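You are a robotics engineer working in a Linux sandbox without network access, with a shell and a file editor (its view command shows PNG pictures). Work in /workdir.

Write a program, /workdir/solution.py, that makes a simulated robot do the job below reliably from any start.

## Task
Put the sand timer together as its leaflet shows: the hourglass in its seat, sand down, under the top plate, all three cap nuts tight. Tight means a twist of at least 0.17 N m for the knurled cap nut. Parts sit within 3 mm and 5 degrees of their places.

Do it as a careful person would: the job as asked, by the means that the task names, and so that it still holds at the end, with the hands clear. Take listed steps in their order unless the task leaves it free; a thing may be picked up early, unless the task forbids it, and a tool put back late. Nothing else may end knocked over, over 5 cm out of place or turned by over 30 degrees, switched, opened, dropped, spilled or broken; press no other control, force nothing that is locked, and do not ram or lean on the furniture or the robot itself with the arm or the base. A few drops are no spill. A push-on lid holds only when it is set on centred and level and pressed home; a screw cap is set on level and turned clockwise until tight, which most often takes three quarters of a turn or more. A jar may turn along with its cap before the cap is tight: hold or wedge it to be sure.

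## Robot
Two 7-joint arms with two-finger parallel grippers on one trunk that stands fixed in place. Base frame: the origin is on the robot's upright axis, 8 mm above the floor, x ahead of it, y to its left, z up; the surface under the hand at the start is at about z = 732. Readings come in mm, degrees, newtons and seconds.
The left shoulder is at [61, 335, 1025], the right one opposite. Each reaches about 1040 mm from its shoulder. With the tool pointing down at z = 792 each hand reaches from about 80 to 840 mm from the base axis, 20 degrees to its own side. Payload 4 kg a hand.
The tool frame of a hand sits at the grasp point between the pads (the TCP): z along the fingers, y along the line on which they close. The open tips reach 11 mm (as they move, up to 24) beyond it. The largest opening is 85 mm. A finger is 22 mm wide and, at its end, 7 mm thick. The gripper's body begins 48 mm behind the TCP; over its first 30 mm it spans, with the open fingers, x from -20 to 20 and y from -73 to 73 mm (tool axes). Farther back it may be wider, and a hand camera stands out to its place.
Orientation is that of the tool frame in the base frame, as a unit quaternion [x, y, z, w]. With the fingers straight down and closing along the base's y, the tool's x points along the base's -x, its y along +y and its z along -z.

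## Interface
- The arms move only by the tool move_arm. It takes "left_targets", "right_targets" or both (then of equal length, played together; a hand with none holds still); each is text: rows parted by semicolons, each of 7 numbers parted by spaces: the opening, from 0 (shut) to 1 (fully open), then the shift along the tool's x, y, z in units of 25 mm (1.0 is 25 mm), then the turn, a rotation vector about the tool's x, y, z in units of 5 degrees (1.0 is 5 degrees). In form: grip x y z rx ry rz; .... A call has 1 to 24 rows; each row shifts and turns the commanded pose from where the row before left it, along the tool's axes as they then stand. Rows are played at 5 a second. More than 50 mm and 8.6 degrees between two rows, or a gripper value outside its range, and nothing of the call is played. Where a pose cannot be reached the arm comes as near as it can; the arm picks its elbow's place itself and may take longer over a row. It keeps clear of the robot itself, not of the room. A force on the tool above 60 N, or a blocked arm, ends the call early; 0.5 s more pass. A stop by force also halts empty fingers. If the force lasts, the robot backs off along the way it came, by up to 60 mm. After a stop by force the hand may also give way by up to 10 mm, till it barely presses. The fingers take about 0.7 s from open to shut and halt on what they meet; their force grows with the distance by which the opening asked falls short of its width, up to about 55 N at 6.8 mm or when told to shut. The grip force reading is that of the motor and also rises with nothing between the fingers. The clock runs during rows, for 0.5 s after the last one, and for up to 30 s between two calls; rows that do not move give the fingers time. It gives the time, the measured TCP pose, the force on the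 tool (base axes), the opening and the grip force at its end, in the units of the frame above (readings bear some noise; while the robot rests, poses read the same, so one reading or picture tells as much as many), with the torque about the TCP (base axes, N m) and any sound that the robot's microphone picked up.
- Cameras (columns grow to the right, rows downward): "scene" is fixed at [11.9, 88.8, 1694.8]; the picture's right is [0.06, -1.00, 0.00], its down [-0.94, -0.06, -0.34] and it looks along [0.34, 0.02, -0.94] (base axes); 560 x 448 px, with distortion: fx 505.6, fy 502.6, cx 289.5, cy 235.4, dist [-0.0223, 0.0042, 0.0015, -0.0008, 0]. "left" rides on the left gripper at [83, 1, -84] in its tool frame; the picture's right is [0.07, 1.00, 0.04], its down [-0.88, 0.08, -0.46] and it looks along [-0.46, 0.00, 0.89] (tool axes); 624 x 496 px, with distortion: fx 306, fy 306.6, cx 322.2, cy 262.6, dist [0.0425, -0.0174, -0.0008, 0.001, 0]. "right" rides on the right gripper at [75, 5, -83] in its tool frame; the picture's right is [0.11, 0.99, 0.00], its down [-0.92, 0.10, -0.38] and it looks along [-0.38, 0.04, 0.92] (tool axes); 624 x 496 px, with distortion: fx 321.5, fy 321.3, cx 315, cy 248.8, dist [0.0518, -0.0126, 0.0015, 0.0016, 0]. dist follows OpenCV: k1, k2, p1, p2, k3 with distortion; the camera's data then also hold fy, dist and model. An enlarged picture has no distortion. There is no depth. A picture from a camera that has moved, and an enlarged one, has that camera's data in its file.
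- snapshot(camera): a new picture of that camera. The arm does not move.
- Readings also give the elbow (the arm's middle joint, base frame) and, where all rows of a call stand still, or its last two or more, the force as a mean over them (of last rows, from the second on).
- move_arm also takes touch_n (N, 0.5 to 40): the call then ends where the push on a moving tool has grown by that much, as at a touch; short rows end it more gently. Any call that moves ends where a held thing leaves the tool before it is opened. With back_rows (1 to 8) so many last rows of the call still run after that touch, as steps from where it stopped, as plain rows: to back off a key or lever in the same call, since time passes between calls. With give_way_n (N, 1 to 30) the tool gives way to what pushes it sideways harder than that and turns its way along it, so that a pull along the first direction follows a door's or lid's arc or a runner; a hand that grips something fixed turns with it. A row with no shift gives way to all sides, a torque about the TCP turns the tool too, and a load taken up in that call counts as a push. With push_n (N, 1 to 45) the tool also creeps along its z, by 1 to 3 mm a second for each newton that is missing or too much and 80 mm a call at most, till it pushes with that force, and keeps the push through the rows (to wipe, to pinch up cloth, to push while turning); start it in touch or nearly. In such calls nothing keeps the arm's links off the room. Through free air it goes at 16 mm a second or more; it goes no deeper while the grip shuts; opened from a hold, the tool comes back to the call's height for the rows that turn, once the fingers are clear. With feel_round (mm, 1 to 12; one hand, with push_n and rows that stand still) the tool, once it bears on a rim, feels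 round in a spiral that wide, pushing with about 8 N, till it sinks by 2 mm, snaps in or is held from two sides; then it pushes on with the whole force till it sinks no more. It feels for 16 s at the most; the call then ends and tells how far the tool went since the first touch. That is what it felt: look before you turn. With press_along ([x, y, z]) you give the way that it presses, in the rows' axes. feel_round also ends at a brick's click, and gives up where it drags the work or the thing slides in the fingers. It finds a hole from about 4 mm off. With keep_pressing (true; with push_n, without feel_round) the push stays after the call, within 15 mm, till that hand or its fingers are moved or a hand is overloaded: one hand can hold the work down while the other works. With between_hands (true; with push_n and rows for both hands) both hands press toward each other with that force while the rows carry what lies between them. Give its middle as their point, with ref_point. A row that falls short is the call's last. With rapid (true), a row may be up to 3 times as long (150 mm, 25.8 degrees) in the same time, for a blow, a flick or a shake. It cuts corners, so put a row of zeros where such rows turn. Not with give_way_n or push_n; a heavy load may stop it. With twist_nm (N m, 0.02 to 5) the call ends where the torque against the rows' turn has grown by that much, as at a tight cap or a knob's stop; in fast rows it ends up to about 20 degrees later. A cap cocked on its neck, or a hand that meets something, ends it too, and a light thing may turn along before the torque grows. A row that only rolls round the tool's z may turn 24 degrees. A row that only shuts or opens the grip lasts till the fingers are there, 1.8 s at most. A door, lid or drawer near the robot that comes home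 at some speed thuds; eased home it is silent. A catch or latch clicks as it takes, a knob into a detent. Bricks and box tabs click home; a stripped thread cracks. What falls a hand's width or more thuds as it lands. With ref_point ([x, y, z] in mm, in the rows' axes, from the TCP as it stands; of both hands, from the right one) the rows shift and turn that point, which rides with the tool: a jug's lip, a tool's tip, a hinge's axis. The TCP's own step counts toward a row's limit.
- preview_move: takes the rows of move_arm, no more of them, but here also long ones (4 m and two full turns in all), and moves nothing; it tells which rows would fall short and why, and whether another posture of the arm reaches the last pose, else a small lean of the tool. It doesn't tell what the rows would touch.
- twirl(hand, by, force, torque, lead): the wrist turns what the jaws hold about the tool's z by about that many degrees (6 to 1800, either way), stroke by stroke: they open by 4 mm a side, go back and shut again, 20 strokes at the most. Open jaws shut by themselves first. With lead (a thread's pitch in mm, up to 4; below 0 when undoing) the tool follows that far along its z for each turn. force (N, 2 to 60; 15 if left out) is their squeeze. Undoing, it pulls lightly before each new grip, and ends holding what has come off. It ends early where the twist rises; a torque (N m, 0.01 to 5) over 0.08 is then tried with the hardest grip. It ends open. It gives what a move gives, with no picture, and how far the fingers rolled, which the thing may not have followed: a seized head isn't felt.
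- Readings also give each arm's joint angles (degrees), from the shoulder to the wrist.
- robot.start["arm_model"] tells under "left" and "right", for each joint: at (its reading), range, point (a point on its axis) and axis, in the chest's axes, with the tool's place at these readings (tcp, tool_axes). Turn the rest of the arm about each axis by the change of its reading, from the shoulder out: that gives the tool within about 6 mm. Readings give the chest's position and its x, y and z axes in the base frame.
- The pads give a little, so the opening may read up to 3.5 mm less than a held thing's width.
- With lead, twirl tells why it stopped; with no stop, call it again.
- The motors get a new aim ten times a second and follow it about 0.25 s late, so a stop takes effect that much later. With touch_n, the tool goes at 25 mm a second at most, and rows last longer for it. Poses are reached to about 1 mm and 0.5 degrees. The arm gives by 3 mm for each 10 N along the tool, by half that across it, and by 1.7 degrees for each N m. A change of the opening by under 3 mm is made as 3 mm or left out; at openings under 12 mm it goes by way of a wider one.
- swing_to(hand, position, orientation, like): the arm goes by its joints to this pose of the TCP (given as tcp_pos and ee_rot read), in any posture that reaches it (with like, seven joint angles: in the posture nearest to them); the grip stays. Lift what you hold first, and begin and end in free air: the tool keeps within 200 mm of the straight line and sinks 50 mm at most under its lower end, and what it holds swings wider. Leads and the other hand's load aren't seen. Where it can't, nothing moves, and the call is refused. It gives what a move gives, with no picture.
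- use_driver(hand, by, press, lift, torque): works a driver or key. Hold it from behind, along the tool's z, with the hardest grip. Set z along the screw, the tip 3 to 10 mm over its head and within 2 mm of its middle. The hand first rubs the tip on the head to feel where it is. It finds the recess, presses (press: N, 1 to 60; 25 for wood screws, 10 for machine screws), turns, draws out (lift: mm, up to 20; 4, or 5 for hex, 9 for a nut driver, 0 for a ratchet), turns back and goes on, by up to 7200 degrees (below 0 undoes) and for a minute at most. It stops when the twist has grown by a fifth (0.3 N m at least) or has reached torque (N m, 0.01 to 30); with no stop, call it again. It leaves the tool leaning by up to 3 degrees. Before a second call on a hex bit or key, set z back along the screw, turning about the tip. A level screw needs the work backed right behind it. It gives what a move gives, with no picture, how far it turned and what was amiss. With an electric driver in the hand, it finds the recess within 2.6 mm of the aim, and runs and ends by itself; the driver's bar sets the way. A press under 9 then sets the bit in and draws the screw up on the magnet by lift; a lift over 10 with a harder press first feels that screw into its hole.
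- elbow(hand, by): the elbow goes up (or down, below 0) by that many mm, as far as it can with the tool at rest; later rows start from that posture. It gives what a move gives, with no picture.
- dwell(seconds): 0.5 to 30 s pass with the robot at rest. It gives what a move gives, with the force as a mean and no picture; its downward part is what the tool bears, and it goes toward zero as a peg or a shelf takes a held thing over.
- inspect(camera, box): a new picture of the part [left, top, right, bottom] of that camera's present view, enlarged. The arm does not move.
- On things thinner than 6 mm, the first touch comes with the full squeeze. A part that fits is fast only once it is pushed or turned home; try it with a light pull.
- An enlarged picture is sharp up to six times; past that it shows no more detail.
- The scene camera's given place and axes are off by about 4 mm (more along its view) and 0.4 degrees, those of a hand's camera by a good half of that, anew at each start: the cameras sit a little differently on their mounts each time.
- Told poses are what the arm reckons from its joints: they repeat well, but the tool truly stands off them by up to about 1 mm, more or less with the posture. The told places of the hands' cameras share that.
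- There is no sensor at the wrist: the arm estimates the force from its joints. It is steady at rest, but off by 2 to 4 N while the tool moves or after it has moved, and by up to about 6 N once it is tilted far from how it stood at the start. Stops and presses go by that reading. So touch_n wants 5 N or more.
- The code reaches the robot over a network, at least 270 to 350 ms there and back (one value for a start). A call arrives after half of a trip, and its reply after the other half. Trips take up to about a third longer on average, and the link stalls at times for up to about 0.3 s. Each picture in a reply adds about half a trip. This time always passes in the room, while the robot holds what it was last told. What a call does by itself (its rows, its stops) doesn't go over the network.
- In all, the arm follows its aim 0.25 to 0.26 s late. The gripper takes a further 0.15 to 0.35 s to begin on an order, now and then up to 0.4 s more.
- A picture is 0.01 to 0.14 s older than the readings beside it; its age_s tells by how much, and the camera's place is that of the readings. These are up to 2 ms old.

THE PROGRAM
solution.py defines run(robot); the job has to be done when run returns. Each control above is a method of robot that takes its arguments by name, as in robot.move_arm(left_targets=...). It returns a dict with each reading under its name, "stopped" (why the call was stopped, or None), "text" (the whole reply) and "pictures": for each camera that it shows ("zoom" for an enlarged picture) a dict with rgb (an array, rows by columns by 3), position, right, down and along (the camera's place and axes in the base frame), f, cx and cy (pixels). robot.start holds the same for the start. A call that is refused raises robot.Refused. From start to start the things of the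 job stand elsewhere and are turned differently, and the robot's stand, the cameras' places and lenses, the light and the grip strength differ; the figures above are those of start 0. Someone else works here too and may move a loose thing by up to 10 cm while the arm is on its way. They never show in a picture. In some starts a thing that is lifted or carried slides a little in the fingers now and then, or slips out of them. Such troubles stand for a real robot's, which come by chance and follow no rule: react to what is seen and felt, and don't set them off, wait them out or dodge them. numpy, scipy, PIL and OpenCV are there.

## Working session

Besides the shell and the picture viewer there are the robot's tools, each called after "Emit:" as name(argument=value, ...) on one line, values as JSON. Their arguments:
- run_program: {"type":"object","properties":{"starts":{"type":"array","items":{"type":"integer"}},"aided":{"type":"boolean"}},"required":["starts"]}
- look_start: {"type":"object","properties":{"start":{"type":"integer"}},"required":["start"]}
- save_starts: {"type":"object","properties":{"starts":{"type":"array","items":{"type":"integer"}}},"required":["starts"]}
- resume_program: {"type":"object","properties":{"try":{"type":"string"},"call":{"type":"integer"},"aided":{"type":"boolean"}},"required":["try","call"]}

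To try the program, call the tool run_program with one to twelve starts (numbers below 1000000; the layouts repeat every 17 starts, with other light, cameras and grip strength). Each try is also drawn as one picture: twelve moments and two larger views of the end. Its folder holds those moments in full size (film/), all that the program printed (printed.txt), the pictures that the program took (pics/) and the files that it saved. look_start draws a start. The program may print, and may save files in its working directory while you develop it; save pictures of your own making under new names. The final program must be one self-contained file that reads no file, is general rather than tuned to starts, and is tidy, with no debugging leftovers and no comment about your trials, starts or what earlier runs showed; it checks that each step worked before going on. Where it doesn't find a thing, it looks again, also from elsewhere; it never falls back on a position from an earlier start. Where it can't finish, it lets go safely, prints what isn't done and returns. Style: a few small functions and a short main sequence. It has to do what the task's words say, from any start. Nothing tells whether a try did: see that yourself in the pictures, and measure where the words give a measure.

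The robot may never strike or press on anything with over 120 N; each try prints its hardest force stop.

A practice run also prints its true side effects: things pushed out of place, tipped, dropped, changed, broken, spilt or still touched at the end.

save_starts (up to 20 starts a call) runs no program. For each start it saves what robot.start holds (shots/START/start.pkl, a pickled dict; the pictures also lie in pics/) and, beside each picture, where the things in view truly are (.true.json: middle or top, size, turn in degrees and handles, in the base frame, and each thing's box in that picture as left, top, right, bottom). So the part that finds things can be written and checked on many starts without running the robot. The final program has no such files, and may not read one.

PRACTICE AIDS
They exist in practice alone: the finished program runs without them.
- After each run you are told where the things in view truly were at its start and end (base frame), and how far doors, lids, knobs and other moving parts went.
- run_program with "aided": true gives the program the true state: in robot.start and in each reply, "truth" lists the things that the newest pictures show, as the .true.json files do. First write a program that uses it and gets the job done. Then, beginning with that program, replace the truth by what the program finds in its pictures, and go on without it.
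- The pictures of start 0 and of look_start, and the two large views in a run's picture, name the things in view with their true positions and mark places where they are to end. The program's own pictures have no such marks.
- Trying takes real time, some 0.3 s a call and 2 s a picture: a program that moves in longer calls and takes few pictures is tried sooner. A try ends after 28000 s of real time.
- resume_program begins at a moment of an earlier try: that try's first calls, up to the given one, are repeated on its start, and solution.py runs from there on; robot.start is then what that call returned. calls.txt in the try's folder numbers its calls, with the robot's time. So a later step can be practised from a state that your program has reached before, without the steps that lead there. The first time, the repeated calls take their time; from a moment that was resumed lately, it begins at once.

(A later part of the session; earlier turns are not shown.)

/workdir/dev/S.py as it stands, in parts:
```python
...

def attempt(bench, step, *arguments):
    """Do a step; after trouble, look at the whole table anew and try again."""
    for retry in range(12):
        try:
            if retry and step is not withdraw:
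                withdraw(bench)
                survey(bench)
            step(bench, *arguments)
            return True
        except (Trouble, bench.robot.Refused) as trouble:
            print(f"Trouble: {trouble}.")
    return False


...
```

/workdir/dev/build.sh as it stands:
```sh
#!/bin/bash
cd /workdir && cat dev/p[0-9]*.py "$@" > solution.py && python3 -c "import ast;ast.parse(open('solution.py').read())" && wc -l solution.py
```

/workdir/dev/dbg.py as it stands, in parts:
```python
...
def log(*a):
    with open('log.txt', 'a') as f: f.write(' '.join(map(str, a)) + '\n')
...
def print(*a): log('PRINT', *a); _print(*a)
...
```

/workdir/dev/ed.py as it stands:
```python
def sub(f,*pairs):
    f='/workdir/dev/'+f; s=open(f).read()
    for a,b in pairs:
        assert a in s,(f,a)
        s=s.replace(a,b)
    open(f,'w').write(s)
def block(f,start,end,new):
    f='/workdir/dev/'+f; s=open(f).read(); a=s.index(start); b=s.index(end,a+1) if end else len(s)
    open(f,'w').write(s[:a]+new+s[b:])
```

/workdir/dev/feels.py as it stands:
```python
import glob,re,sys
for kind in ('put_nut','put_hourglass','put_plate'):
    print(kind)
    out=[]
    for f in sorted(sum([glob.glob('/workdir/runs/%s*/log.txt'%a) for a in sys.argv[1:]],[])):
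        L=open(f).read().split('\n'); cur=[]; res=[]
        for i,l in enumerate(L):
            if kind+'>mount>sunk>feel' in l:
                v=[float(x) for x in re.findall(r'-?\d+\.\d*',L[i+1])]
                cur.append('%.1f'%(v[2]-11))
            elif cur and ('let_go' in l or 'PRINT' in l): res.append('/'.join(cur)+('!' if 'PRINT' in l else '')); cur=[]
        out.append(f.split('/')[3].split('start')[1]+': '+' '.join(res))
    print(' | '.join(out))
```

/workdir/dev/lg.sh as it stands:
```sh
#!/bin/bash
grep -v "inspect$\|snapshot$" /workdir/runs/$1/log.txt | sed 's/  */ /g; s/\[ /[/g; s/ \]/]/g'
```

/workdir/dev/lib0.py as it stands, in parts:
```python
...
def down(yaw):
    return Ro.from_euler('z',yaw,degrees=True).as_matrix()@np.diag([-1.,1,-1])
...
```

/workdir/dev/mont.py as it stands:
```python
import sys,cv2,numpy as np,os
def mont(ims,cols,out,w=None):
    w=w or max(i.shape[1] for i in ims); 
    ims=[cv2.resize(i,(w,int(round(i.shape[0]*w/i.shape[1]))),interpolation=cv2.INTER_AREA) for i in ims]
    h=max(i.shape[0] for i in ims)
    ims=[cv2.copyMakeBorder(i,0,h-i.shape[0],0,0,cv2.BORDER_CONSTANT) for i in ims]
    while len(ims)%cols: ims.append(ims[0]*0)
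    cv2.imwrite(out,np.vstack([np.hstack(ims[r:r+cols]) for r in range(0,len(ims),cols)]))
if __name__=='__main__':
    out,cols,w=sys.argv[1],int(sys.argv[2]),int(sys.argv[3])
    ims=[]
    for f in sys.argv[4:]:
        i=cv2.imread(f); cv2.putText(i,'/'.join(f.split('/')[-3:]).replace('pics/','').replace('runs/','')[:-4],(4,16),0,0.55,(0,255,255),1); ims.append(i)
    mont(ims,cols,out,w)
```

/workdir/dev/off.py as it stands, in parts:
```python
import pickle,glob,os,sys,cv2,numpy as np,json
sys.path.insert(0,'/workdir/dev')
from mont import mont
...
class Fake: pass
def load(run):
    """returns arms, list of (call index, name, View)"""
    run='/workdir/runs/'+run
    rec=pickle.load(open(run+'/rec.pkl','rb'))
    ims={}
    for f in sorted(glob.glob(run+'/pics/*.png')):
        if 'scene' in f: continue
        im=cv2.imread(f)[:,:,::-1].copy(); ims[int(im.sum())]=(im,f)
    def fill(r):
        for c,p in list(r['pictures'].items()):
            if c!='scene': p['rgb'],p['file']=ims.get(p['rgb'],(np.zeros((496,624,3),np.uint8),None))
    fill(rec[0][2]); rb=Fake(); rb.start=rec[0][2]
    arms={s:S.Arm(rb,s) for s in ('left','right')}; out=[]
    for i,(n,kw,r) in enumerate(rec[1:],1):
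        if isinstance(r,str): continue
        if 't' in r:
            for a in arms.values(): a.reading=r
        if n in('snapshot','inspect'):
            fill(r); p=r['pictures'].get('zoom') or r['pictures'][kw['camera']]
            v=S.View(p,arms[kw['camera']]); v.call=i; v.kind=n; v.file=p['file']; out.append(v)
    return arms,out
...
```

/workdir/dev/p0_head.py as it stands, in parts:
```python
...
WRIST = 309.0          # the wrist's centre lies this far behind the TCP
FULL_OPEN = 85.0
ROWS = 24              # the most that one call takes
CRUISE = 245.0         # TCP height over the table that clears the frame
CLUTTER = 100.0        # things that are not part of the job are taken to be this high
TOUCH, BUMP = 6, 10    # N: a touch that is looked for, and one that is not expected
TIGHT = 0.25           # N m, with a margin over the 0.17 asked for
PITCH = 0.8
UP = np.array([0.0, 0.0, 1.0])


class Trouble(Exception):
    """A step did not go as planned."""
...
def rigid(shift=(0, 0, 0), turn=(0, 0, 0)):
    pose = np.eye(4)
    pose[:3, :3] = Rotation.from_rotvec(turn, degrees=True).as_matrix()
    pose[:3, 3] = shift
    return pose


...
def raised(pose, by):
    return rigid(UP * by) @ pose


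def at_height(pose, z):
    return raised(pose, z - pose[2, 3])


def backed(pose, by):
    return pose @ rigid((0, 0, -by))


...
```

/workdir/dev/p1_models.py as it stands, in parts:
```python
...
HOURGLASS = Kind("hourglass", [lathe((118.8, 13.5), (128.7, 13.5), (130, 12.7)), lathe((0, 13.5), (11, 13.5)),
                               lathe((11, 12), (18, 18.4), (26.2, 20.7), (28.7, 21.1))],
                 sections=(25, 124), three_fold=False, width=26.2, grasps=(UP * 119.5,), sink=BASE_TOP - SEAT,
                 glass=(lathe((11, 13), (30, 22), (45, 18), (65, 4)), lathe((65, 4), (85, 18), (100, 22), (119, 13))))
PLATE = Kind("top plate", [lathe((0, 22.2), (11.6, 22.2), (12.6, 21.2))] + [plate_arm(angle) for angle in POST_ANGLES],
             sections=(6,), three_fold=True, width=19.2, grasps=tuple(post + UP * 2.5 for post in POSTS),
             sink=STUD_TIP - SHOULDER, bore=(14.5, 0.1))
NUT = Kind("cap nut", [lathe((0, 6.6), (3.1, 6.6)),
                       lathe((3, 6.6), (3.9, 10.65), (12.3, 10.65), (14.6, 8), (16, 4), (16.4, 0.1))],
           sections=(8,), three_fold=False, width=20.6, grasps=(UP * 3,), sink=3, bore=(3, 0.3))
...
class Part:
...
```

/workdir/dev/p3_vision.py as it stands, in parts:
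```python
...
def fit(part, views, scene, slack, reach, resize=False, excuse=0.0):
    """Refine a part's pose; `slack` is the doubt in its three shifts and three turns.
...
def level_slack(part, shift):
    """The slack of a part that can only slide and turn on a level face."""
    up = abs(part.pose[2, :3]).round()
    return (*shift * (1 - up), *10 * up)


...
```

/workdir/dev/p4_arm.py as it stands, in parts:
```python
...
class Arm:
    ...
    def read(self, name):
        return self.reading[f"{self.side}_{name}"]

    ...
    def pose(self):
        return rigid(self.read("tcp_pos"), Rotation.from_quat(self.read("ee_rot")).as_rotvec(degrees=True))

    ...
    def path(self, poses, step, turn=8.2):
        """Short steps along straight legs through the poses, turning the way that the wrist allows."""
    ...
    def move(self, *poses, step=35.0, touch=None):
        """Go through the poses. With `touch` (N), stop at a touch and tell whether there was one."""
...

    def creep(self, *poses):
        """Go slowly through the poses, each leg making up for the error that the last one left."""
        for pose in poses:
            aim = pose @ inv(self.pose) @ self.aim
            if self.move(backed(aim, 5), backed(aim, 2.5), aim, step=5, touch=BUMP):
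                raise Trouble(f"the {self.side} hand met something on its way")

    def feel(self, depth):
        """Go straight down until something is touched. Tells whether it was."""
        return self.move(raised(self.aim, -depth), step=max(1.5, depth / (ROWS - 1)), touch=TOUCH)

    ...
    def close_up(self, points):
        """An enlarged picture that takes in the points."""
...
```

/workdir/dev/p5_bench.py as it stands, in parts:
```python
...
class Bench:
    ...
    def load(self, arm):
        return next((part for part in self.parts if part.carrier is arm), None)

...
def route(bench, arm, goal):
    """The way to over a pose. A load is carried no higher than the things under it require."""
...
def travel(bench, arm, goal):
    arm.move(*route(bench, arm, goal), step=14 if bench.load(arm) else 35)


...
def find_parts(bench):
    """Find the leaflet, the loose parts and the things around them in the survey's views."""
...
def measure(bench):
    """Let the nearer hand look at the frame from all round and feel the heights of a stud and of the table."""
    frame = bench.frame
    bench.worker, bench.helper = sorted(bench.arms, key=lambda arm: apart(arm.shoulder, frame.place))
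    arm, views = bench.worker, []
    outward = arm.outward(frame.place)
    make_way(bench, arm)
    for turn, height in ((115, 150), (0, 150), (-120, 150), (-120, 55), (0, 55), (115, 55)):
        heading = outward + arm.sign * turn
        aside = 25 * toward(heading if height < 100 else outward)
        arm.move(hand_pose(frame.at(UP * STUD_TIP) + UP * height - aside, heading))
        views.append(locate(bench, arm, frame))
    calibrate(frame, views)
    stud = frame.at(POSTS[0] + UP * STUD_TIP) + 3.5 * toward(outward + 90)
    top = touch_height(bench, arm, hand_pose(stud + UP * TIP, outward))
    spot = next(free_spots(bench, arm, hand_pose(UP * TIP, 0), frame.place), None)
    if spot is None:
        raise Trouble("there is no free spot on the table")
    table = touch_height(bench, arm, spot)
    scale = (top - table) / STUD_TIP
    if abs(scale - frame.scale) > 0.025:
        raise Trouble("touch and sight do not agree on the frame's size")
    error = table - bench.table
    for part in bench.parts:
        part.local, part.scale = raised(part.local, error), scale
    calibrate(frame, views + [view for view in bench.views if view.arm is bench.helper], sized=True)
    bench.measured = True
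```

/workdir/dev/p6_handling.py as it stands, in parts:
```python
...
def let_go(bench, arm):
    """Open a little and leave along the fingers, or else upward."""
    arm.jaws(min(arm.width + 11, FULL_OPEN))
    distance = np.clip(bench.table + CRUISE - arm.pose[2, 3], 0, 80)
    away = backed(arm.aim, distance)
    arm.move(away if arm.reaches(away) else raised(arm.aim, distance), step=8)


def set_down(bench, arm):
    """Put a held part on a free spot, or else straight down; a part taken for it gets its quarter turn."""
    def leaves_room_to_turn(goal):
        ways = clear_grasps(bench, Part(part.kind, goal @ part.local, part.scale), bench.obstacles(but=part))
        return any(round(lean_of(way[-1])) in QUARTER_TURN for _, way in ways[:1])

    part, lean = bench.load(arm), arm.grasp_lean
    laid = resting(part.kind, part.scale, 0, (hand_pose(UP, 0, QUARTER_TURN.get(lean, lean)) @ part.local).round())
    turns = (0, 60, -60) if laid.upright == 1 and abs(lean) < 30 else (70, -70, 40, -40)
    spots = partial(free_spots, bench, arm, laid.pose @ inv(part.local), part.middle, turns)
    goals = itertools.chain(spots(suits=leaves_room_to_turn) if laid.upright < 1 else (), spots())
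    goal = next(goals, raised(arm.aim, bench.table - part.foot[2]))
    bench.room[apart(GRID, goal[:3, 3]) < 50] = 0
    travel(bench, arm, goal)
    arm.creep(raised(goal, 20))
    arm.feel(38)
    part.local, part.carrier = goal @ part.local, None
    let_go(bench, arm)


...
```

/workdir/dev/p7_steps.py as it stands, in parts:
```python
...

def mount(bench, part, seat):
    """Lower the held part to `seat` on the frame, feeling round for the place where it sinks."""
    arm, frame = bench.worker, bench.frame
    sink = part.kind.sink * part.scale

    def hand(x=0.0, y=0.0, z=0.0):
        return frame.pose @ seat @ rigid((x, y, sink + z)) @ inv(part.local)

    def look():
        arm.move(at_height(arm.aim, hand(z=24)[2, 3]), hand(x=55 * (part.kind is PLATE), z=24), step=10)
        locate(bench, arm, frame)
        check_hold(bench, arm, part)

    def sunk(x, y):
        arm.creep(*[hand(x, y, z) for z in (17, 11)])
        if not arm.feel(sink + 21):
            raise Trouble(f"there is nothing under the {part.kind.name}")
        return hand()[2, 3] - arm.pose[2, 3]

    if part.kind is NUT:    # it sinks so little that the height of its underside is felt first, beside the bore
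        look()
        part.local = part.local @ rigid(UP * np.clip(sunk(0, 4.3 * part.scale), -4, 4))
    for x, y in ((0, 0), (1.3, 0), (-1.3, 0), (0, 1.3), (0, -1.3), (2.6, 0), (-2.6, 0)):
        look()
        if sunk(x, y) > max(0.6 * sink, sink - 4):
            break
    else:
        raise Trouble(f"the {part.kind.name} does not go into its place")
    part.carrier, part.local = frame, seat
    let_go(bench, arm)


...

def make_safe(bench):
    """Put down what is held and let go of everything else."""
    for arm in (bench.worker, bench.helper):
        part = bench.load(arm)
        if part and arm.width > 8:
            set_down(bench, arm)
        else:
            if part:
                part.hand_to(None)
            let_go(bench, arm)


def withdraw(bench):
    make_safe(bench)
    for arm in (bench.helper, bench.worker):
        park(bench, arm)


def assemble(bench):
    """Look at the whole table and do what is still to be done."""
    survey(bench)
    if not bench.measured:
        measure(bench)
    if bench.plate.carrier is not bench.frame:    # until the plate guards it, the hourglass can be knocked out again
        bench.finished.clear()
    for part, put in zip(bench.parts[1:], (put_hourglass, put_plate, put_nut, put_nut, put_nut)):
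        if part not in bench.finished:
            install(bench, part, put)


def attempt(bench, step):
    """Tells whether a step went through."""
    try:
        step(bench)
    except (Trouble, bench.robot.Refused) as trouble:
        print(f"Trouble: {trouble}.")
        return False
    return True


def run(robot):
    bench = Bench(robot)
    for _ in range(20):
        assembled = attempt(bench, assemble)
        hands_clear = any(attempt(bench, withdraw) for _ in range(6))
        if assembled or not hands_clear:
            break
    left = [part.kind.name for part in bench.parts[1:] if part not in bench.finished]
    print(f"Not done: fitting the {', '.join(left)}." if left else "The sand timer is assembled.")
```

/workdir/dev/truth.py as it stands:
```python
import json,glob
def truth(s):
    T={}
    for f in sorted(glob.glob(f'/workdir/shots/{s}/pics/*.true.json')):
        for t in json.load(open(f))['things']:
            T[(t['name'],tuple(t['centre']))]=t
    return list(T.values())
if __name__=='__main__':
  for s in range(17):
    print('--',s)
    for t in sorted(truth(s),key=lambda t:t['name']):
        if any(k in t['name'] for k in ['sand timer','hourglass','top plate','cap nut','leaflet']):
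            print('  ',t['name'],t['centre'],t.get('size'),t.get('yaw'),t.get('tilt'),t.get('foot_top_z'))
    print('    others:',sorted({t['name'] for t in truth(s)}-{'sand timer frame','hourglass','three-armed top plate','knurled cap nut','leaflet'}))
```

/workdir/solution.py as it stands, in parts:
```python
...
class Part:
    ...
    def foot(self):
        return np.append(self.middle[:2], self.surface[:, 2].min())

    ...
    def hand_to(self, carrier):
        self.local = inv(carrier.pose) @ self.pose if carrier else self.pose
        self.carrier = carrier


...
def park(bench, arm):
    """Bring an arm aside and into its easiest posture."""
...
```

```bash
cd /workdir; for r in 52 53; do echo == $r; dev/lg.sh 029_start$r | grep "hourglass held\|pick>jaws\|put_hourglass>mount>sunk>feel" | head -11 | cut -c1-135; done; echo == 57;  dev/lg.sh 029_start57 | grep -v "ERR\|preview\|creep\|FEEL" | grep -B27 -A6 -m1 "frame is not where" | cut -c1-140 | sed 's/assemble>//'
```

```text
== 52
65 assemble>pick>jaws r t140 [628.9, -74.7, 874.5] h29.8 l0.0 F [-1.1, 0.1, 1.6] w 24.8 30.2 q7 -11.9 ez 1261.0
 FIT hourglass held 1 q0.82 d [0.14 -0.52 -0.85] [0.23 -0.19 0.] at [-0.79 0.67 139.29] -85.1 s0.960
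 FIT hourglass held 1 q0.69 d [-1.16 -0.01 -0.49] [-0. 0.62 0.] at [0.37 0.66 139.78] -85.2 s0.960
76 assemble>put_hourglass>mount>sunk>feel r t158 [485.3, -50.4, 891.4] h95.2 l-0.6 F [-1.1, 0.8, 1.2] w 24.8 30.4 q7 31.5 ez 1318.0 sto
 FIT hourglass held 1 q1.00 d [-1.52 -0.05 -0.61] [0.13 0.85 0.] at [1.9 0.62 140.38] -85.4 s0.960
82 assemble>put_hourglass>mount>sunk>feel r t166 [485.0, -51.0, 891.2] h94.9 l-1.5 F [-0.9, 0.5, 2.3] w 24.8 29.7 q7 31.5 ez 1318.0 sto
 FIT hourglass held 1 q1.00 d [-1.5 -0.01 -0.61] [0.05 0.93 0.] at [3.41 0.62 140.96] -85.0 s0.960
88 assemble>put_hourglass>mount>sunk>feel r t175 [485.2, -47.0, 890.9] h95.0 l-2.3 F [-1.6, 0.4, 0.4] w 24.8 30.0 q7 31.3 ez 1317.0 sto
 FIT hourglass held 1 q1.00 d [-0.73 0.07 -0.34] [-0.12 0.44 0.] at [4.15 0.69 141.28] -84.6 s0.960
94 assemble>put_hourglass>mount>sunk>feel r t183 [486.3, -47.8, 891.0] h95.1 l-2.7 F [-1.4, 0.2, 0.8] w 24.8 30.0 q7 31.6 ez 1317.0 sto
 FIT hourglass held 1 q1.00 d [6.06 0.01 -0.4] [0.01 -2.71 0.] at [-1.89 0.7 141.95] -84.9 s0.960
== 53
65 assemble>pick>jaws r t130 [607.3, -15.7, 872.1] h26.7 l0.5 F [1.5, 0.4, 1.5] w 25.2 80.4 q7 -19.6 ez 1259.0
 FIT hourglass held 1 q0.83 d [0.34 0.03 -0.55] [0.26 -0.31 0.] at [-1.68 -0.38 139.35] 136.1 s0.965
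 FIT hourglass held 1 q0.65 d [-1.37 -0.09 -0.58] [0.14 0.78 -0.] at [-0.32 -0.48 139.95] 136.1 s0.965
76 assemble>put_hourglass>mount>sunk>feel r t148 [525.2, -164.5, 889.3] h-44.7 l-0.2 F [0.9, 0.2, 1.1] w 25.2 80.9 q7 -78.0 ez 1365.9 s
 FIT hourglass held 1 q0.92 d [-1.52 0.09 -0.68] [-0.26 0.9 -0.] at [1.2 -0.4 140.62] 135.8 s0.965
82 assemble>put_hourglass>mount>sunk>feel r t156 [525.4, -163.1, 889.2] h-44.4 l-1.0 F [2.6, 1.2, 1.6] w 25.2 80.4 q7 -77.0 ez 1363.2 s
 FIT hourglass held 1 q1.00 d [-0.75 -0.1 -0.41] [0.19 0.68 0.] at [1.95 -0.5 141.02] 135.9 s0.965
88 assemble>put_hourglass>mount>sunk>feel r t165 [527.2, -166.0, 888.9] h-44.4 l-1.7 F [-0.3, 2.2, 0.7] w 25.2 80.6 q7 -75.7 ez 1362.9 
 FIT hourglass held 1 q1.00 d [-1.2 0.02 -0.57] [-0.03 0.58 -0.] at [3.17 -0.49 141.56] 135.9 s0.965
94 assemble>put_hourglass>mount>sunk>feel r t174 [526.2, -166.6, 889.1] h-44.4 l-2.1 F [1.6, -0.7, 2.3] w 25.2 80.4 q7 -74.9 ez 1363.1 
 FIT hourglass held 1 q1.00 d [-0.39 0.04 -0.3] [-0.1 0.43 -0.] at [3.56 -0.46 141.85] 135.9 s0.965
== 57
335 put_nut>travel r t873 [611.1, -138.3, 975.0] h-20.9 l0.1 F [-0.9, 0.5, 0.5] w 22.0 96.6 q7 -44.6 ez 1340.8
336 put_nut>mount>look r t874 [611.3, -137.6, 967.5] h-20.8 l0.2 F [-0.9, 1.5, 1.0] w 22.0 96.9 q7 -44.7 ez 1339.9
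 FIT frame 1 q1.00 d [-0.43 -0.03 0.] [0. 0. 0.08] at [595.04 -178.05 746.7] -51.1 s1.079
 FIT cap nut held 1 q0.94 d [-3.44 0.42 0.] [-0. 0. -0.] at [3.58 -0.7 26.21] 159.2 s1.079
341 put_nut>mount>sunk>feel r t881 [605.5, -141.6, 950.4] h-20.8 l0.8 F [-0.8, -0.4, 2.1] w 22.0 97.2 q7 -44.7 ez 1345.0 stopped in
342 put_nut>mount>look r t882 [606.7, -136.8, 972.1] h-21.3 l-0.1 F [-0.1, 0.7, 1.5] w 22.0 96.8 q7 -45.0 ez 1343.0
 FIT frame 1 q1.00 d [-0.05 0.04 0.] [0. 0. -0.13] at [595.04 -177.99 746.7] -51.2 s1.079
 FIT cap nut held 1 q1.00 d [3.29 0.63 0.] [-0. 0. -0.] at [0.28 -0.07 30.2] 158.7 s1.079
347 put_nut>mount>sunk>feel r t890 [610.2, -138.0, 947.6] h-20.8 l0.5 F [-1.0, 0.5, 1.5] w 22.0 96.8 q7 -44.6 ez 1340.0 stopped in 
348 put_nut>mount>look r t892 [611.0, -137.4, 972.4] h-21.2 l0.3 F [-1.1, 0.6, 1.0] w 22.0 96.5 q7 -44.8 ez 1341.0
 FIT frame 1 q1.00 d [-0.18 -0.55 0.] [0. 0. -0.17] at [594.5 -178.19 746.7] -51.4 s1.079
 FIT cap nut held 1 q1.00 d [-0.16 -0. 0.] [-0. 0. -0.] at [0.44 -0.07 30.2] 158.8 s1.079
353 put_nut>mount>sunk>feel r t899 [608.9, -136.9, 950.1] h-21.6 l0.0 F [-0.4, 0.7, 1.5] w 22.0 97.0 q7 -45.0 ez 1338.9 stopped in 
354 put_nut>mount>look r t900 [608.9, -137.9, 972.6] h-20.9 l0.5 F [0.1, 1.2, 0.4] w 22.0 96.8 q7 -44.5 ez 1344.0
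 FIT frame 1 q1.00 d [-0.15 0.01 0.] [0. 0. -0.04] at [594.41 -178.07 746.7] -51.4 s1.079
 FIT cap nut held 1 q1.00 d [0.17 0.07 0.] [-0. 0. -0.] at [0.26 -0. 30.2] 159.1 s1.079
359 put_nut>mount>sunk>feel r t908 [611.7, -138.3, 947.7] h-21.6 l-0.0 F [-0.9, -0.7, 2.2] w 22.0 96.7 q7 -44.6 ez 1337.0 stopped i
360 put_nut>mount>look r t910 [609.4, -137.2, 973.0] h-21.6 l0.5 F [0.1, 0.3, -0.3] w 22.0 96.5 q7 -44.8 ez 1343.8
 FIT frame 1 q1.00 d [0.52 -0.13 0.] [0. 0. 0.35] at [594.63 -178.55 746.7] -51.0 s1.079
 FIT cap nut held 1 q1.00 d [-0.51 -0.07 0.] [-0. 0. -0.] at [0.78 -0.07 30.2] 158.4 s1.079
365 put_nut>mount>sunk>feel r t916 [608.2, -139.6, 950.2] h-21.0 l0.4 F [0.4, 0.1, 2.8] w 22.0 96.7 q7 -44.4 ez 1341.1 stopped in r
366 put_nut>mount>look r t918 [609.3, -137.9, 972.1] h-21.0 l-0.3 F [0.1, -0.5, 0.7] w 22.3 97.2 q7 -43.9 ez 1341.1
 FIT frame 1 q1.00 d [-0.09 -0.16 0.] [0. 0. -0.03] at [594.45 -178.58 746.7] -51.1 s1.079
 FIT cap nut held 1 q1.00 d [0.51 -0.01 0.] [-0. 0. -0.] at [0.27 -0.08 30.2] 159.0 s1.079
371 put_nut>mount>sunk>feel r t925 [609.9, -137.8, 947.6] h-21.1 l0.1 F [1.9, 1.1, 0.6] w 22.3 96.6 q7 -44.2 ez 1339.1 stopped in r
372 put_nut>mount>look r t927 [609.9, -137.4, 972.8] h-21.1 l0.4 F [-0.4, 0.2, -4.3] w 22.3 96.6 q7 -44.2 ez 1343.0
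 FIT frame 1 q0.49 d [0.22 -2.33 0.] [0. 0. -0.83] at [592.78 -180.22 746.7] -51.9 s1.079
PRINT Trouble: the frame is not where it was expected.
375 withdraw>make_safe>set_down>travel r t934 [449.8, -80.9, 810.0] h32.9 l0.0 F [-0.6, 1.5, 1.4] w 22.3 96.6 q7 -15.9 ez 1350.0
377 withdraw>make_safe>set_down>feel r t939 [450.2, -79.9, 777.9] h33.4 l0.2 F [-0.7, 0.1, 2.2] w 22.3 96.5 q7 -16.8 ez 1334.0 stopped in ro
378 withdraw>make_safe>set_down>let_go>jaws r t941 [450.2, -79.8, 778.0] h33.4 l0.2 F [-0.5, 0.3, 1.8] w 34.0 0.4 q7 -16.7 ez 1334.0
380 withdraw>make_safe>set_down>let_go r t945 [449.7, -80.2, 858.3] h33.4 l0.2 F [-1.5, 0.2, 1.1] w 34.0 0.1 q7 -13.4 ez 1370.9
381 withdraw>make_safe>let_go>jaws l t946 [379.9, 520.3, 1080.1] h59.8 l-0.1 F [0.1, -0.6, -0.5] w 43.9 0.1 q7 -27.3 ez 1441.0
383 withdraw>make_safe>let_go l t948 [379.9, 520.3, 1080.1] h59.8 l-0.1 F [0.1, -0.8, -0.3] w 43.9 0.0 q7 -27.3 ez 1441.0
```

```bash
cd /workdir/dev; cat > /tmp/e.py <<'EOF'
import sys; sys.path.insert(0,'/workdir/dev')
from ed import *
sub('p4_arm.py',
("""    def creep(self, *poses):
""","""    def guarded(self, *poses, step, touch=BUMP):
        if self.move(*poses, step=step, touch=touch):
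            raise Trouble(f"the {self.side} hand met something on its way")

    def creep(self, *poses):
"""),
("""            if self.move(backed(aim, 5), backed(aim, 2.5), aim, step=5, touch=BUMP):
                raise Trouble(f"the {self.side} hand met something on its way")
""","""            self.guarded(backed(aim, 5), backed(aim, 2.5), aim, step=5)
"""))
sub('p5_bench.py',
("""    arm.move(*route(bench, arm, goal), step=14 if bench.load(arm) else 35)
""","""    \"\"\"Go to over a pose; with a load more slowly, and with care where the way leads down.\"\"\"
    way = route(bench, arm, goal)
    if bench.load(arm):
        descends = np.diff([pose[2, 3] for pose in (arm.aim, *way)]).min() < -10
        arm.guarded(*way, step=14, touch=1.5 * BUMP if descends else None)
    else:
        arm.move(*way)
"""),
("""    error = table - bench.table
    for part in bench.parts:
        part.local, part.scale = raised(part.local, error), scale
""","""    frame.local, frame.scale = at_height(frame.pose, table), scale
"""),
("""    bench.measured = True
""","""    bench.measured = True
    find_parts(bench)
"""))
sub('p7_steps.py',
("""    if part.kind is NUT:    # it sinks""","""    def caught():
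        \"\"\"Whether the frame comes along when the part is lifted, as it does once the thread has taken a nut.\"\"\"
        arm.move(raised(arm.aim, 14), step=5)
        view, stand, scores = arm.close_up(frame.surface), frame.pose, []
        for lift in (0, 12):
            frame.local = raised(stand, lift)
            scores.append(fit(frame, [view], bench.parts, level_slack(frame, 4), 6))
        frame.local = stand
        return scores[1] > max(scores[0], 0.6) and arm.feel(24)

    if part.kind is NUT:    # it sinks"""),
("-4, 4))","-8, 8))"),
("""        if sunk(x, y) > max(0.6 * sink, sink - 4):
""","""        if sunk(x, y) > enough or caught():
"""),
("""    sink = part.kind.sink * part.scale
""","""    sink = part.kind.sink * part.scale
    enough = {HOURGLASS: 0.6, PLATE: 0.8, NUT: 0.35}[part.kind] * sink
"""))
EOF
python3 /tmp/e.py; cat > t21.py <<'EOF'
from off import *
import re
def test(run, call):
    arms,views=load(run); v=[v for v in views if v.call==call][0]
    L=open('/workdir/runs/%s/log.txt'%run).read().split('\n')
    i=[k for k,l in enumerate(L) if l.startswith('%d '%call)][0]
    fr=[l for l in L[:i] if 'FIT frame' in l][-1]; n=[float(x) for x in re.findall(r'-?\d+\.\d*',fr.split(' at ')[1])]
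    cal=[l for l in L if 'CAL' in l][1]; c=[float(x) for x in re.findall(r'-?\d+\.\d*',cal)][-6:]
    v.arm.camera_error=S.rigid(c[:3],c[3:]); s=n[4]
    f=S.Part(S.FRAME,S.rigid(n[:3],S.UP*n[3]),s)
    parts=[f,S.Part(S.HOURGLASS,S.rigid(S.UP*S.SEAT*s),s,f),S.Part(S.PLATE,S.rigid(S.UP*S.SHOULDER*s),s,f),S.Part(S.NUT,v.tool@S.rigid((0,0,27),(180,0,0)),s)]
    stand=f.pose; out=[]
    for lift in (-12,0,6,12,18,24):
        f.local=S.raised(stand,lift); out.append('%d:%.2f'%(lift,S.fit(f,[v],parts,S.level_slack(f,4),6)))
    print(run,call,*out)
for r,c in (('029_start60',252),('029_start60',246),('029_start57',373),('029_start57',367)): test(r,c)
EOF
python3 t21.py; cd ..; dev/lg.sh 029_start57 | grep -v "ERR\|creep\|FEEL" | grep -B4 -A2 "no way there; nothing moved\.$\|PRINT.*out of reach" | cut -c1-260 | sed 's/assemble>//'
```

```text
740 withdraw>park r t1871 [429.8, -41.4, 992.4] h45.5 l0.4 F [-0.7, 0.1, 0.5] w 10.8 0.1 q7 -133.0 ez 1324.1
741 withdraw>park>reaches preview_move every row is in reach
742 withdraw>park r t1876 [379.1, -518.4, 1080.6] h-59.8 l-0.1 F [-0.4, 0.6, 0.7] w 11.2 0.8 q7 -163.7 ez 1350.9
743 withdraw>park>swing swing_to REFUSED it found no way there; nothing moved
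PRINT Trouble: it found no way there; nothing moved.
744 withdraw>make_safe>let_go>jaws r t1878 [378.4, -519.0, 1080.5] h-59.8 l-0.1 F [-0.1, 0.4, 2.4] w 22.0 0.1 q7 -163.6 ez 1351.8
745 withdraw>make_safe>let_go>reaches preview_move every row is in reach
--
759 survey>make_way>park>reaches preview_move every row is in reach
760 survey>make_way>park l t1898 [379.4, 520.3, 1080.9] h59.7 l-0.2 F [1.5, 0.1, 1.3] w 85.1 0.0 q7 -31.1 ez 1441.0
761 survey>make_way>park>swing l t1900 [380.1, 519.7, 1079.6] h59.8 l-0.1 F [0.9, -0.1, 0.9] w 85.1 0.0 q7 -28.5 ez 1441.0
762 survey>travel r t1903 [365.1, -381.3, 1076.7] h-80.4 l0.3 F [-0.1, 0.2, 1.7] w 85.1 0.0 q7 -175.3 ez 1244.0 right hand out of reach, approached as far as the arm can: row 6 (row 6: joint 6, 7 at its end (1 is at the shoulder); short by 30.0 mm and
PRINT Trouble: the right arm did not arrive: out of reach.
763 withdraw>make_safe>let_go>jaws r t1905 [365.0, -381.7, 1076.9] h-80.8 l0.2 F [0.5, -0.2, 2.0] w 84.8 0.1 q7 -175.6 ez 1244.1
764 withdraw>make_safe>let_go>reaches preview_move every row is in reachbash:  8063 Killed                     python3 t21.py
```

```bash
cd /workdir/dev; python3 - <<'EOF'
s=open('off.py').read()
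s=s.replace("def load(run):","def load(run,only=None):").replace("        if n in('snapshot','inspect'):","        if n in('snapshot','inspect') and (only is None or i in only):")
open('off.py','w').write(s)
s=open('t21.py').read().replace("load(run)","load(run,[call])"); open('t21.py','w').write(s)
EOF
python3 t21.py; cd ..; dev/lg.sh 029_start57 | grep "^7[67][0-9] " | grep park | tail -5| cut -c1-200; python3 - <<'EOF'
import pickle
for run,calls in (('029_start57',(700,720,740,742,762,771,772)),):
    rec=pickle.load(open('/workdir/runs/%s/rec.pkl'%run,'rb'))
    for c in calls:
        r=rec[c][2]
        if isinstance(r,dict) and 't' in r: print(c,rec[c][0],r['right_joint angles'])
import glob
for f in sorted(glob.glob('/workdir/runs/02*/rec.pkl')):
    rec=pickle.load(open(f,'rb'))
    for i,(n,kw,r) in enumerate(rec):
        if n=='swing_to' and isinstance(r,str): print(f[14:26],i,rec[i-1][2][kw['hand']+'_joint angles'],r[:40])
EOF
```

```text
029_start60 252 -12:0.22 0:0.26 6:0.30 12:0.39 18:0.56 24:0.98
029_start60 246 -12:0.44 0:0.93 6:0.58 12:0.50 18:0.41 24:0.35
029_start57 373 -12:0.26 0:0.31 6:0.39 12:0.47 18:0.77 24:0.87
029_start57 367 -12:0.44 0:0.80 6:0.60 12:0.50 18:0.42 24:0.34
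761 assemble>survey>make_way>park>swing l t1900 [380.1, 519.7, 1079.6] h59.8 l-0.1 F [0.9, -0.1, 0.9] w 85.1 0.0 q7 -28.5 ez 1441.0
769 withdraw>park r t1910 [365.0, -381.7, 1076.8] h-80.8 l0.2 F [0.7, -0.3, 2.1] w 85.1 0.1 q7 -175.6 ez 1244.1
770 withdraw>park>reaches preview_move every row is in reach
771 withdraw>park r t1912 [379.1, -521.4, 1079.4] h-60.1 l-0.3 F [-0.9, 0.2, 1.4] w 84.8 0.0 q7 -154.4 ez 1306.9
772 withdraw>park>swing r t1925 [379.6, -520.0, 1079.6] h-59.9 l-0.1 F [0.3, -0.2, 0.2] w 84.8 0.0 q7 -27.2 ez 1440.9
700 move_arm [16.8, 35.2, -50.3, 80.7, 27.1, 76.9, -22.2]
720 move_arm [89.8, 41.9, 91.5, 98.5, 137.6, -84.8, -134.8]
740 move_arm [81.5, 43.8, 82.6, 87.5, 136.2, -86.4, -133.0]
742 move_arm [28.1, 38.3, 106.1, 92.6, 143.0, -97.8, -163.7]
762 move_arm [42.3, 57.9, 133.9, 102.1, 136.4, -117.3, -175.3]
771 move_arm [23.2, 47.1, 114.4, 92.4, 136.1, -106.2, -154.4]
772 swing_to [-22.2, 8.3, 10.4, 91.3, -1.6, 80.6, -27.2]
026_start14/ 1005 [-80.9, 45.9, -105.8, 89.3, -135.0, -101.8, 100.3] it found no way there; nothing moved
029_start57/ 743 [28.1, 38.3, 106.1, 92.6, 143.0, -97.8, -163.7] it found no way there; nothing moved
```

```bash
cd /workdir; sed -i 's/for lift in (0, 12):/for lift in (0, 13):/' dev/p7_steps.py; cat > dev/catch.py <<'EOF'

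# ==== experiment: never trust the sinking of a nut, and skip the tightening
def tighten(bench, nut): pass
EOF
dev/build.sh dev/dbg.py dev/catch.py; sed -i 's/NUT: 0.35}/NUT: 5}/' solution.py; grep -c "NUT: 5}" solution.py
```

```text
1265 solution.py
1
```

Emit:
run_program(starts=[60,53], aided=true)

```text
start 60: the program ran to its end; ended at 464 s after 234 calls; force stops 0; side effects: st nut0 is still touched; picture: runs/030_start60/film.png
truly, at the start (base frame, mm): sand timer frame middle [530.0, -42.0, 826.0], turned 66.0 degrees; hourglass middle [392.0, -64.0, 811.0], turned -117.0 degrees; three-armed top plate middle [487.0, 122.0, 750.0], turned -42.0 degrees; knurled cap nut middle [308.0, 70.0, 752.0], turned 132.0 degrees; knurled cap nut middle [330.0, -211.0, 752.0], turned -93.0 degrees; knurled cap nut middle [397.0, -172.0, 752.0], turned 167.0 degrees; demo reel box middle [352.0, 207.0, 751.0], turned 5.0 degrees; business card box middle [466.0, 295.0, 752.0], turned -16.0 degrees; yellow video plug middle [481.0, -411.0, 750.0], turned -108.0 degrees; leaflet middle [728.0, -69.0, 877.0], turned -83.0 degrees; yellow video lead middle [375.0, -465.0, 747.0]
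truly, at the end (base frame, mm): sand timer frame middle [451.0, -36.0, 826.0], turned 70.0 degrees; hourglass middle [454.0, -34.0, 829.0], turned -85.0 degrees; three-armed top plate middle [443.0, -33.0, 897.0], turned 70.0 degrees; knurled cap nut middle [413.0, -22.0, 914.0], turned 145.0 degrees; knurled cap nut middle [330.0, -211.0, 752.0], turned -93.0 degrees; knurled cap nut middle [397.0, -172.0, 752.0], turned 167.0 degrees; demo reel box middle [352.0, 207.0, 751.0], turned 5.0 degrees; leaflet middle [728.0, -69.0, 877.0], turned -83.0 degrees; red mailer front wall middle [332.0, 521.0, 745.0], turned to 0.0 degrees (shut 90.0, open 0.0); red mailer middle [406.0, 573.0, 745.0], turned -54.0 degrees; red mailer right front ear middle [405.0, 421.0, 745.0], turned to -0.0 degrees (shut 90.0, open 0.0); red mailer right outer wall middle [483.0, 465.0, 745.0], turned to -0.0 degrees (shut 90.0, open 0.0); red mailer back wall middle [480.0, 626.0, 745.0], turned to -0.0 degrees (shut 90.0, open 0.0); red mailer right wall top middle [504.0, 436.0, 745.0], turned to 0.0 degrees (shut 90.0, open 0.0); business card box middle [466.0, 295.0, 752.0], turned -16.0 degrees; red mailer left front ear middle [261.0, 622.0, 745.0], turned to -0.0 degrees (shut 90.0, open 0.0)
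truly, parts that move: red mailer right front ear turns from 90 (shut) to 0 (open) degrees: -0 at the start, -0 to -0 on the way, -0 at the end; red mailer right inner wall turns from 90 (shut) to 0 (open) degrees: 0 at the start, 0 to 0 on the way, 0 at the end; red mailer right wall top turns from 90 (shut) to 0 (open) degrees: 0 at the start, 0 to 0 on the way, 0 at the end; red mailer right outer wall turns from 90 (shut) to 0 (open) degrees: -0 at the start, -0 to -0 on the way, -0 at the end; red mailer front wall turns from 90 (shut) to 0 (open) degrees: 0 at the start, 0 to 0 on the way, 0 at the end; red mailer back wall turns from 90 (shut) to 0 (open) degrees: -0 at the start, -0 to -0 on the way, -0 at the end; red mailer right back ear turns from 90 (shut) to 0 (open) degrees: 0 at the start, 0 to 0 on the way, 0 at the end; red mailer lid turns from 90 (shut) to 0 (open) degrees: -0 at the start, -0 to -0 on the way, -0 at the end
Trouble: the top plate is not where it was expected.
Trouble: the frame is not where it was expected.
Trouble: the right hand met something on its way.
Trouble: the right hand met something on its way.
Trouble: the right hand met something on its way.
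Trouble: the right hand met something on its way.
Trouble: the right hand met something on its way.
Trouble: the right hand met something on its way.
Not done: fitting the cap nut, cap nut, cap nut.

start 53: the program ran to its end; ended at 2632 s after 1509 calls; force stops 0; side effects: none; picture: runs/030_start53/film.png
truly, at the start (base frame, mm): sand timer frame middle [527.0, -165.0, 807.0], turned 115.0 degrees; hourglass middle [607.0, -18.0, 793.0], turned -67.0 degrees; three-armed top plate middle [514.0, 129.0, 736.0], turned -84.0 degrees; knurled cap nut middle [357.0, -28.0, 738.0], turned 38.0 degrees; knurled cap nut middle [429.0, -11.0, 738.0], turned 24.0 degrees; knurled cap nut middle [417.0, -89.0, 738.0], turned -139.0 degrees; demo reel box middle [405.0, 274.0, 738.0], turned -51.0 degrees; business card box middle [610.0, 321.0, 738.0], turned -59.0 degrees; yellow video plug middle [470.0, -392.0, 736.0], turned -108.0 degrees; leaflet middle [778.0, -117.0, 863.0], turned -101.0 degrees; yellow video plug middle [441.0, -424.0, 736.0], turned -82.0 degrees; red mailer right lid wing middle [535.0, 443.0, 732.0], turned to 0.0 degrees (shut 90.0, open 0.0); yellow video lead middle [341.0, -396.0, 733.0]; white sound plug middle [436.0, -501.0, 735.0], turned -107.0 degrees; red mailer right back ear middle [465.0, 503.0, 732.0], turned to 0.0 degrees (shut 90.0, open 0.0); red mailer tuck flap middle [676.0, 458.0, 732.0], turned to -0.0 degrees (shut 90.0, open 0.0)
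truly, at the end (base frame, mm): sand timer frame middle [483.0, -166.0, 807.0], turned 126.0 degrees; hourglass middle [483.0, -166.0, 805.0], turned -177.0 degrees; three-armed top plate middle [489.0, -169.0, 870.0], turned -114.0 degrees; knurled cap nut middle [479.0, -128.0, 889.0], turned -2.0 degrees; knurled cap nut middle [518.0, -182.0, 889.0], turned 50.0 degrees; knurled cap nut middle [451.0, -188.0, 889.0], turned 124.0 degrees; red mailer right wall top middle [371.0, 538.0, 732.0], turned to 0.0 degrees (shut 90.0, open 0.0); red mailer right inner wall middle [345.0, 514.0, 732.0], turned to 0.0 degrees (shut 90.0, open 0.0); white sound plug middle [436.0, -501.0, 735.0], turned -107.0 degrees; red mailer right outer wall middle [397.0, 562.0, 732.0], turned to -0.0 degrees (shut 90.0, open 0.0); white sound lead middle [361.0, -565.0, 733.0]; red mailer right back ear middle [465.0, 503.0, 732.0], turned to 0.0 degrees (shut 90.0, open 0.0); yellow video plug middle [441.0, -424.0, 736.0], turned -82.0 degrees; yellow video lead middle [341.0, -396.0, 733.0]; yellow video plug middle [470.0, -392.0, 736.0], turned -108.0 degrees; white sound plug middle [516.0, -612.0, 735.0], turned -100.0 degrees
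truly, parts that move: red mailer right lid wing turns from 90 (shut) to 0 (open) degrees: 0 at the start, 0 to 0 on the way, 0 at the end; red mailer right back ear turns from 90 (shut) to 0 (open) degrees: 0 at the start, 0 to 0 on the way, 0 at the end; red mailer tuck flap turns from 90 (shut) to 0 (open) degrees: -0 at the start, -0 to -0 on the way, -0 at the end; red mailer right inner wall turns from 90 (shut) to 0 (open) degrees: 0 at the start, 0 to 0 on the way, 0 at the end; red mailer right wall top turns from 90 (shut) to 0 (open) degrees: 0 at the start, 0 to 0 on the way, 0 at the end; red mailer right outer wall turns from 90 (shut) to 0 (open) degrees: -0 at the start, -0 to -0 on the way, -0 at the end; red mailer back wall turns from 90 (shut) to 0 (open) degrees: -0 at the start, -0 to -0 on the way, -0 at the end; red mailer front wall turns from 90 (shut) to 0 (open) degrees: 0 at the start, 0 to 0 on the way, 0 at the end
Trouble: the cap nut does not go into its place.
Trouble: the cap nut does not go into its place.
Trouble: the cap nut does not go into its place.
Trouble: the cap nut does not go into its place.
Trouble: the cap nut does not go into its place.
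Trouble: the cap nut does not go into its place.
Trouble: the cap nut does not go into its place.
Trouble: the cap nut does not go into its place.
Trouble: the cap nut does not go into its place.
Trouble: the cap nut does not go into its place.
Trouble: the cap nut does not go into its place.
The sand timer is assembled.
```

```bash
cd /workdir; dev/lg.sh 030_start60 | grep -v "ERR\|preview\|creep" | grep -B16 -A3 -m1 "frame is not where" | cut -c1-135 | sed 's/assemble>//'; python3 dev/feels.py 030 | cut -c1-420;  dev/lg.sh 030_start53 | grep -B3 "caught>feel" | cut -c1-130 | head -8
```

```text
 FIT cap nut held 1 q1.00 d [-0.13 0.32 0.] [0. 0. -0.] at [0.14 0.02 27.1] -144.5 s1.028
210 put_nut>mount>sunk>feel r t432 [492.6, -24.2, 932.7] h35.5 l0.0 F [0.8, 0.6, 3.1] w 20.8 45.1 q7 -13.6 ez 1356.9 stopped i
 FEEL [0.83 0. 13.1] [-0.14 0.07 0.03]
211 put_nut>mount>caught r t434 [491.9, -23.8, 947.3] h35.5 l0.0 F [-0.8, 1.0, -0.2] w 20.8 44.5 q7 -13.2 ez 1361.1
 FIT frame 1 q1.00 d [-2.24 0.94 0.] [0. 0. -0.02] at [528.3 -41.16 744.3] 36.0 s1.028
 FIT frame 1 q0.45 d [-1.84 0.97 0.] [0. 0. 0.69] at [528.61 -40.89 757.3] 36.7 s1.028
213 put_nut>mount>look r t436 [492.8, -23.6, 958.7] h35.6 l-0.0 F [-0.2, 0.1, -0.6] w 20.8 44.7 q7 -12.5 ez 1363.1
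 FIT frame 1 q1.00 d [-2.31 1.34 0.] [0. 0. -0.05] at [528.01 -40.87 744.3] 35.9 s1.028
 FIT cap nut held 1 q1.00 d [0.13 -0.41 0.] [0. 0. -0.] at [0.01 -0.39 27.1] -144.1 s1.028
218 put_nut>mount>sunk>feel r t443 [491.3, -23.8, 932.6] h35.5 l0.3 F [-0.6, -0.5, 1.6] w 20.8 44.6 q7 -13.6 ez 1359.1 stopped
 FEEL [-0.44 -0.14 13.2] [-0.21 0.29 -0.02]
219 put_nut>mount>caught r t445 [491.9, -23.9, 946.7] h35.5 l-0.2 F [0.2, 1.0, -4.6] w 20.8 44.9 q7 -12.7 ez 1360.0
 FIT frame 1 q0.38 d [1.33 0.37 0.] [0. 0. 0.67] at [528.87 -39.79 744.3] 36.6 s1.028
 FIT frame 1 q0.54 d [1.52 0.07 0.] [0. 0. -0.47] at [529.21 -39.93 757.3] 35.5 s1.028
221 put_nut>mount>look r t447 [491.4, -24.7, 959.2] h35.6 l-0.1 F [-0.7, -0.3, -3.5] w 20.8 45.1 q7 -12.3 ez 1364.0
 FIT frame 1 q0.47 d [-0.38 0.23 0.] [0. 0. -1.1] at [527.57 -40.91 744.3] 34.9 s1.028
PRINT Trouble: the frame is not where it was expected.
224 withdraw>make_safe>set_down>travel>guarded r t453 [413.2, -22.6, 932.7] h42.1 l0.3 F [-1.6, -1.1, 0.9] w 20.8 44.5 q7 -13.8 ez 1388
PRINT Trouble: the right hand met something on its way.
226 withdraw>make_safe>set_down>travel>guarded r t455 [413.7, -21.9, 933.3] h42.1 l-0.0 F [-0.8, 0.8, -0.4] w 20.8 45.4 q7 -13.7 ez 138
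put_nut
53: -0.6/2.2/2.3/-0.3/2.2/2.3/-0.4/-0.1! -0.3/2.5/2.5/2.4/2.5/2.5/2.6/-0.2! -0.6/2.3/2.7/0.0/2.7/0.1/0.1/0.0! -0.4/2.5/2.6/-0.1/2.7/2.2 -0.7/2.7/2.7/2.8/2.7/2.3/2.8/0.1! -0.9/2.8/2.9/0.4/2.7/0.2/2.9/0.1! -0.7/2.4/2.7/2.5/2.5/2.5/-0.1/-0.1! -1.0/2.7/2.7/0.1/0.1/2.2/2.6/-0.1! -0.8/2.7/2.6/-0.1/3.0/0.2/0.1/0.1! -1.0/2.8/2.5/0.1/2.5/2.4/0.0/0.2! -0.8/2.9/2.6/0.4/0.1/2.6/0.2/0.0! -0.9/2.7/2.7/0.2/0.0/2.8/0.0/0.1! -0.9/2.6
put_hourglass
53: 4.4 | 60: 5.1
put_plate
53: 18.9 | 60: 20.4
496 assemble>put_nut>mount>caught r t891 [519.4, -116.2, 921.7] h-5.4 l0.1 F [0.7, 1.4, -3.5] w 20.1 81.0 q7 -44.5 ez 1367.0
 FIT frame 1 q0.43 d [-1.81 1.3 0.] [0. 0. 1.91] at [514.04 -153.15 730.] -33.8 s0.964
 FIT frame 1 q0.81 d [-1.06 1.84 0.] [0. 0. -0.9] at [514.96 -153.15 743.] -36.6 s0.964
498 assemble>put_nut>mount>caught>feel r t895 [519.8, -115.6, 908.3] h-5.4 l0.1 F [0.5, 0.0, -1.2] w 20.1 80.7 q7 -45.0 ez 1363.0 
--
1458 assemble>put_nut>mount>caught r t2542 [516.4, -182.9, 923.3] h60.7 l0.0 F [1.2, -0.9, -3.6] w 20.1 80.8 q7 16.4 ez 1354.0
 FIT frame 1 q0.37 d [-2.83 -6.06 0.] [0. 0. 2.32] at [477.79 -165.93 730.] -27.0 s0.964
 FIT frame 1 q0.77 d [0.67 -4.26 0.] [0. 0. 3.51] at [481.72 -166.08 743.] -25.8 s0.964
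```

```bash
cd /workdir; dev/lg.sh 030_start53 | grep -A1 "mount>caught r" | grep -o "q[01]\.[0-9]*" | sort | uniq -c | tr '\n' ' '; cd dev; cat > /tmp/e.py <<'EOF'
import sys; sys.path.insert(0,'/workdir/dev')
from ed import *
s=open('p7_steps.py').read()
a=s.index("    def caught():"); b=s.index("    if part.kind is NUT:    # it sinks")
s=s[:a]+s[b:]
s=s.replace("> enough or caught():","> enough or (part.kind is NUT and on_the_thread(bench, arm)):")
s=s.replace("def mount(bench, part, seat):",'''def on_the_thread(bench, arm):
    """Lift the held nut. If the frame comes along, the thread has taken the nut, and both are lowered again."""
    frame, stand = bench.frame, bench.frame.pose
    arm.move(raised(arm.aim, 22), step=5)
    score = fit(frame, [arm.close_up(frame.surface)], bench.parts, level_slack(frame, 4), 6)
    frame.local = stand
    return score < 0.7 and arm.feel(28)


def mount(bench, part, seat):''')
a=s.index("def make_safe("); b=s.index("def assemble(")
s=s[:a]+'''def withdraw(bench, on_the_spot):
    """Put down what is held, let go of everything else and take the hands away."""
    for arm in (bench.worker, bench.helper):
        if bench.load(arm) and arm.width > EMPTY and not on_the_spot:
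            set_down(bench, arm)
        else:
            let_go(bench, arm)
    for arm in (bench.helper, bench.worker):
        park(bench, arm)


'''+s[b:]
open('p7_steps.py','w').write(s)
sub('p7_steps.py',
("def attempt(bench, step):","def attempt(bench, step, *arguments):"),
("        step(bench)\n","        step(bench, *arguments)\n"),
("any(attempt(bench, withdraw) for _ in range(6))","any(attempt(bench, withdraw, retry > 2) for retry in range(7))"),
("for _ in range(20):","for _ in range(ATTEMPTS):"),
("if assembled or not hands_clear:","if assembled or not hands_clear or bench.worker.reading[\"t\"] > PATIENCE:"))
sub('p0_head.py',
("FULL_OPEN = 85.0\n","FULL_OPEN = 85.0\nEMPTY = 8.0            # jaws that shut farther than this hold no part\n"),
("PITCH = 0.8\n","PITCH = 0.8\nATTEMPTS = 24\nPATIENCE = 9000.0      # seconds after which no new attempt is begun\n"))
sub('p6_handling.py',
("""    \"\"\"Open a little and leave along the fingers, or else upward.\"\"\"
""","""    \"\"\"Lower a load until it rests on something, open a little and leave along the fingers, or else upward.\"\"\"
    part = bench.load(arm)
    if part:
        if arm.width > EMPTY:
            arm.feel(part.foot[2] - bench.table + 18)
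        part.hand_to(None)
"""),
("""    arm.feel(38)
    part.local, part.carrier = goal @ part.local, None
    let_go(bench, arm)
""","""    rest = goal @ part.local
    let_go(bench, arm)
    part.local = rest
"""))
EOF
python3 /tmp/e.py; cd ..; cat >> dev/catch.py <<'EOF'
ATTEMPTS = 4
EOF
dev/build.sh dev/dbg.py dev/catch.py; sed -i 's/NUT: 0.35}/NUT: 5}/' solution.py
```

```text
      1 q0.34       1 q0.37       1 q0.43       1 q0.81       2 q0.87       4 q0.88       1 q0.89       2 q0.90       1 q0.91       5 q0.92       2 q0.93       2 q0.94       1 q0.95       1 q0.96       7 q0.97       4 q0.98      14 q0.99      39 q1.00 1266 solution.py
```

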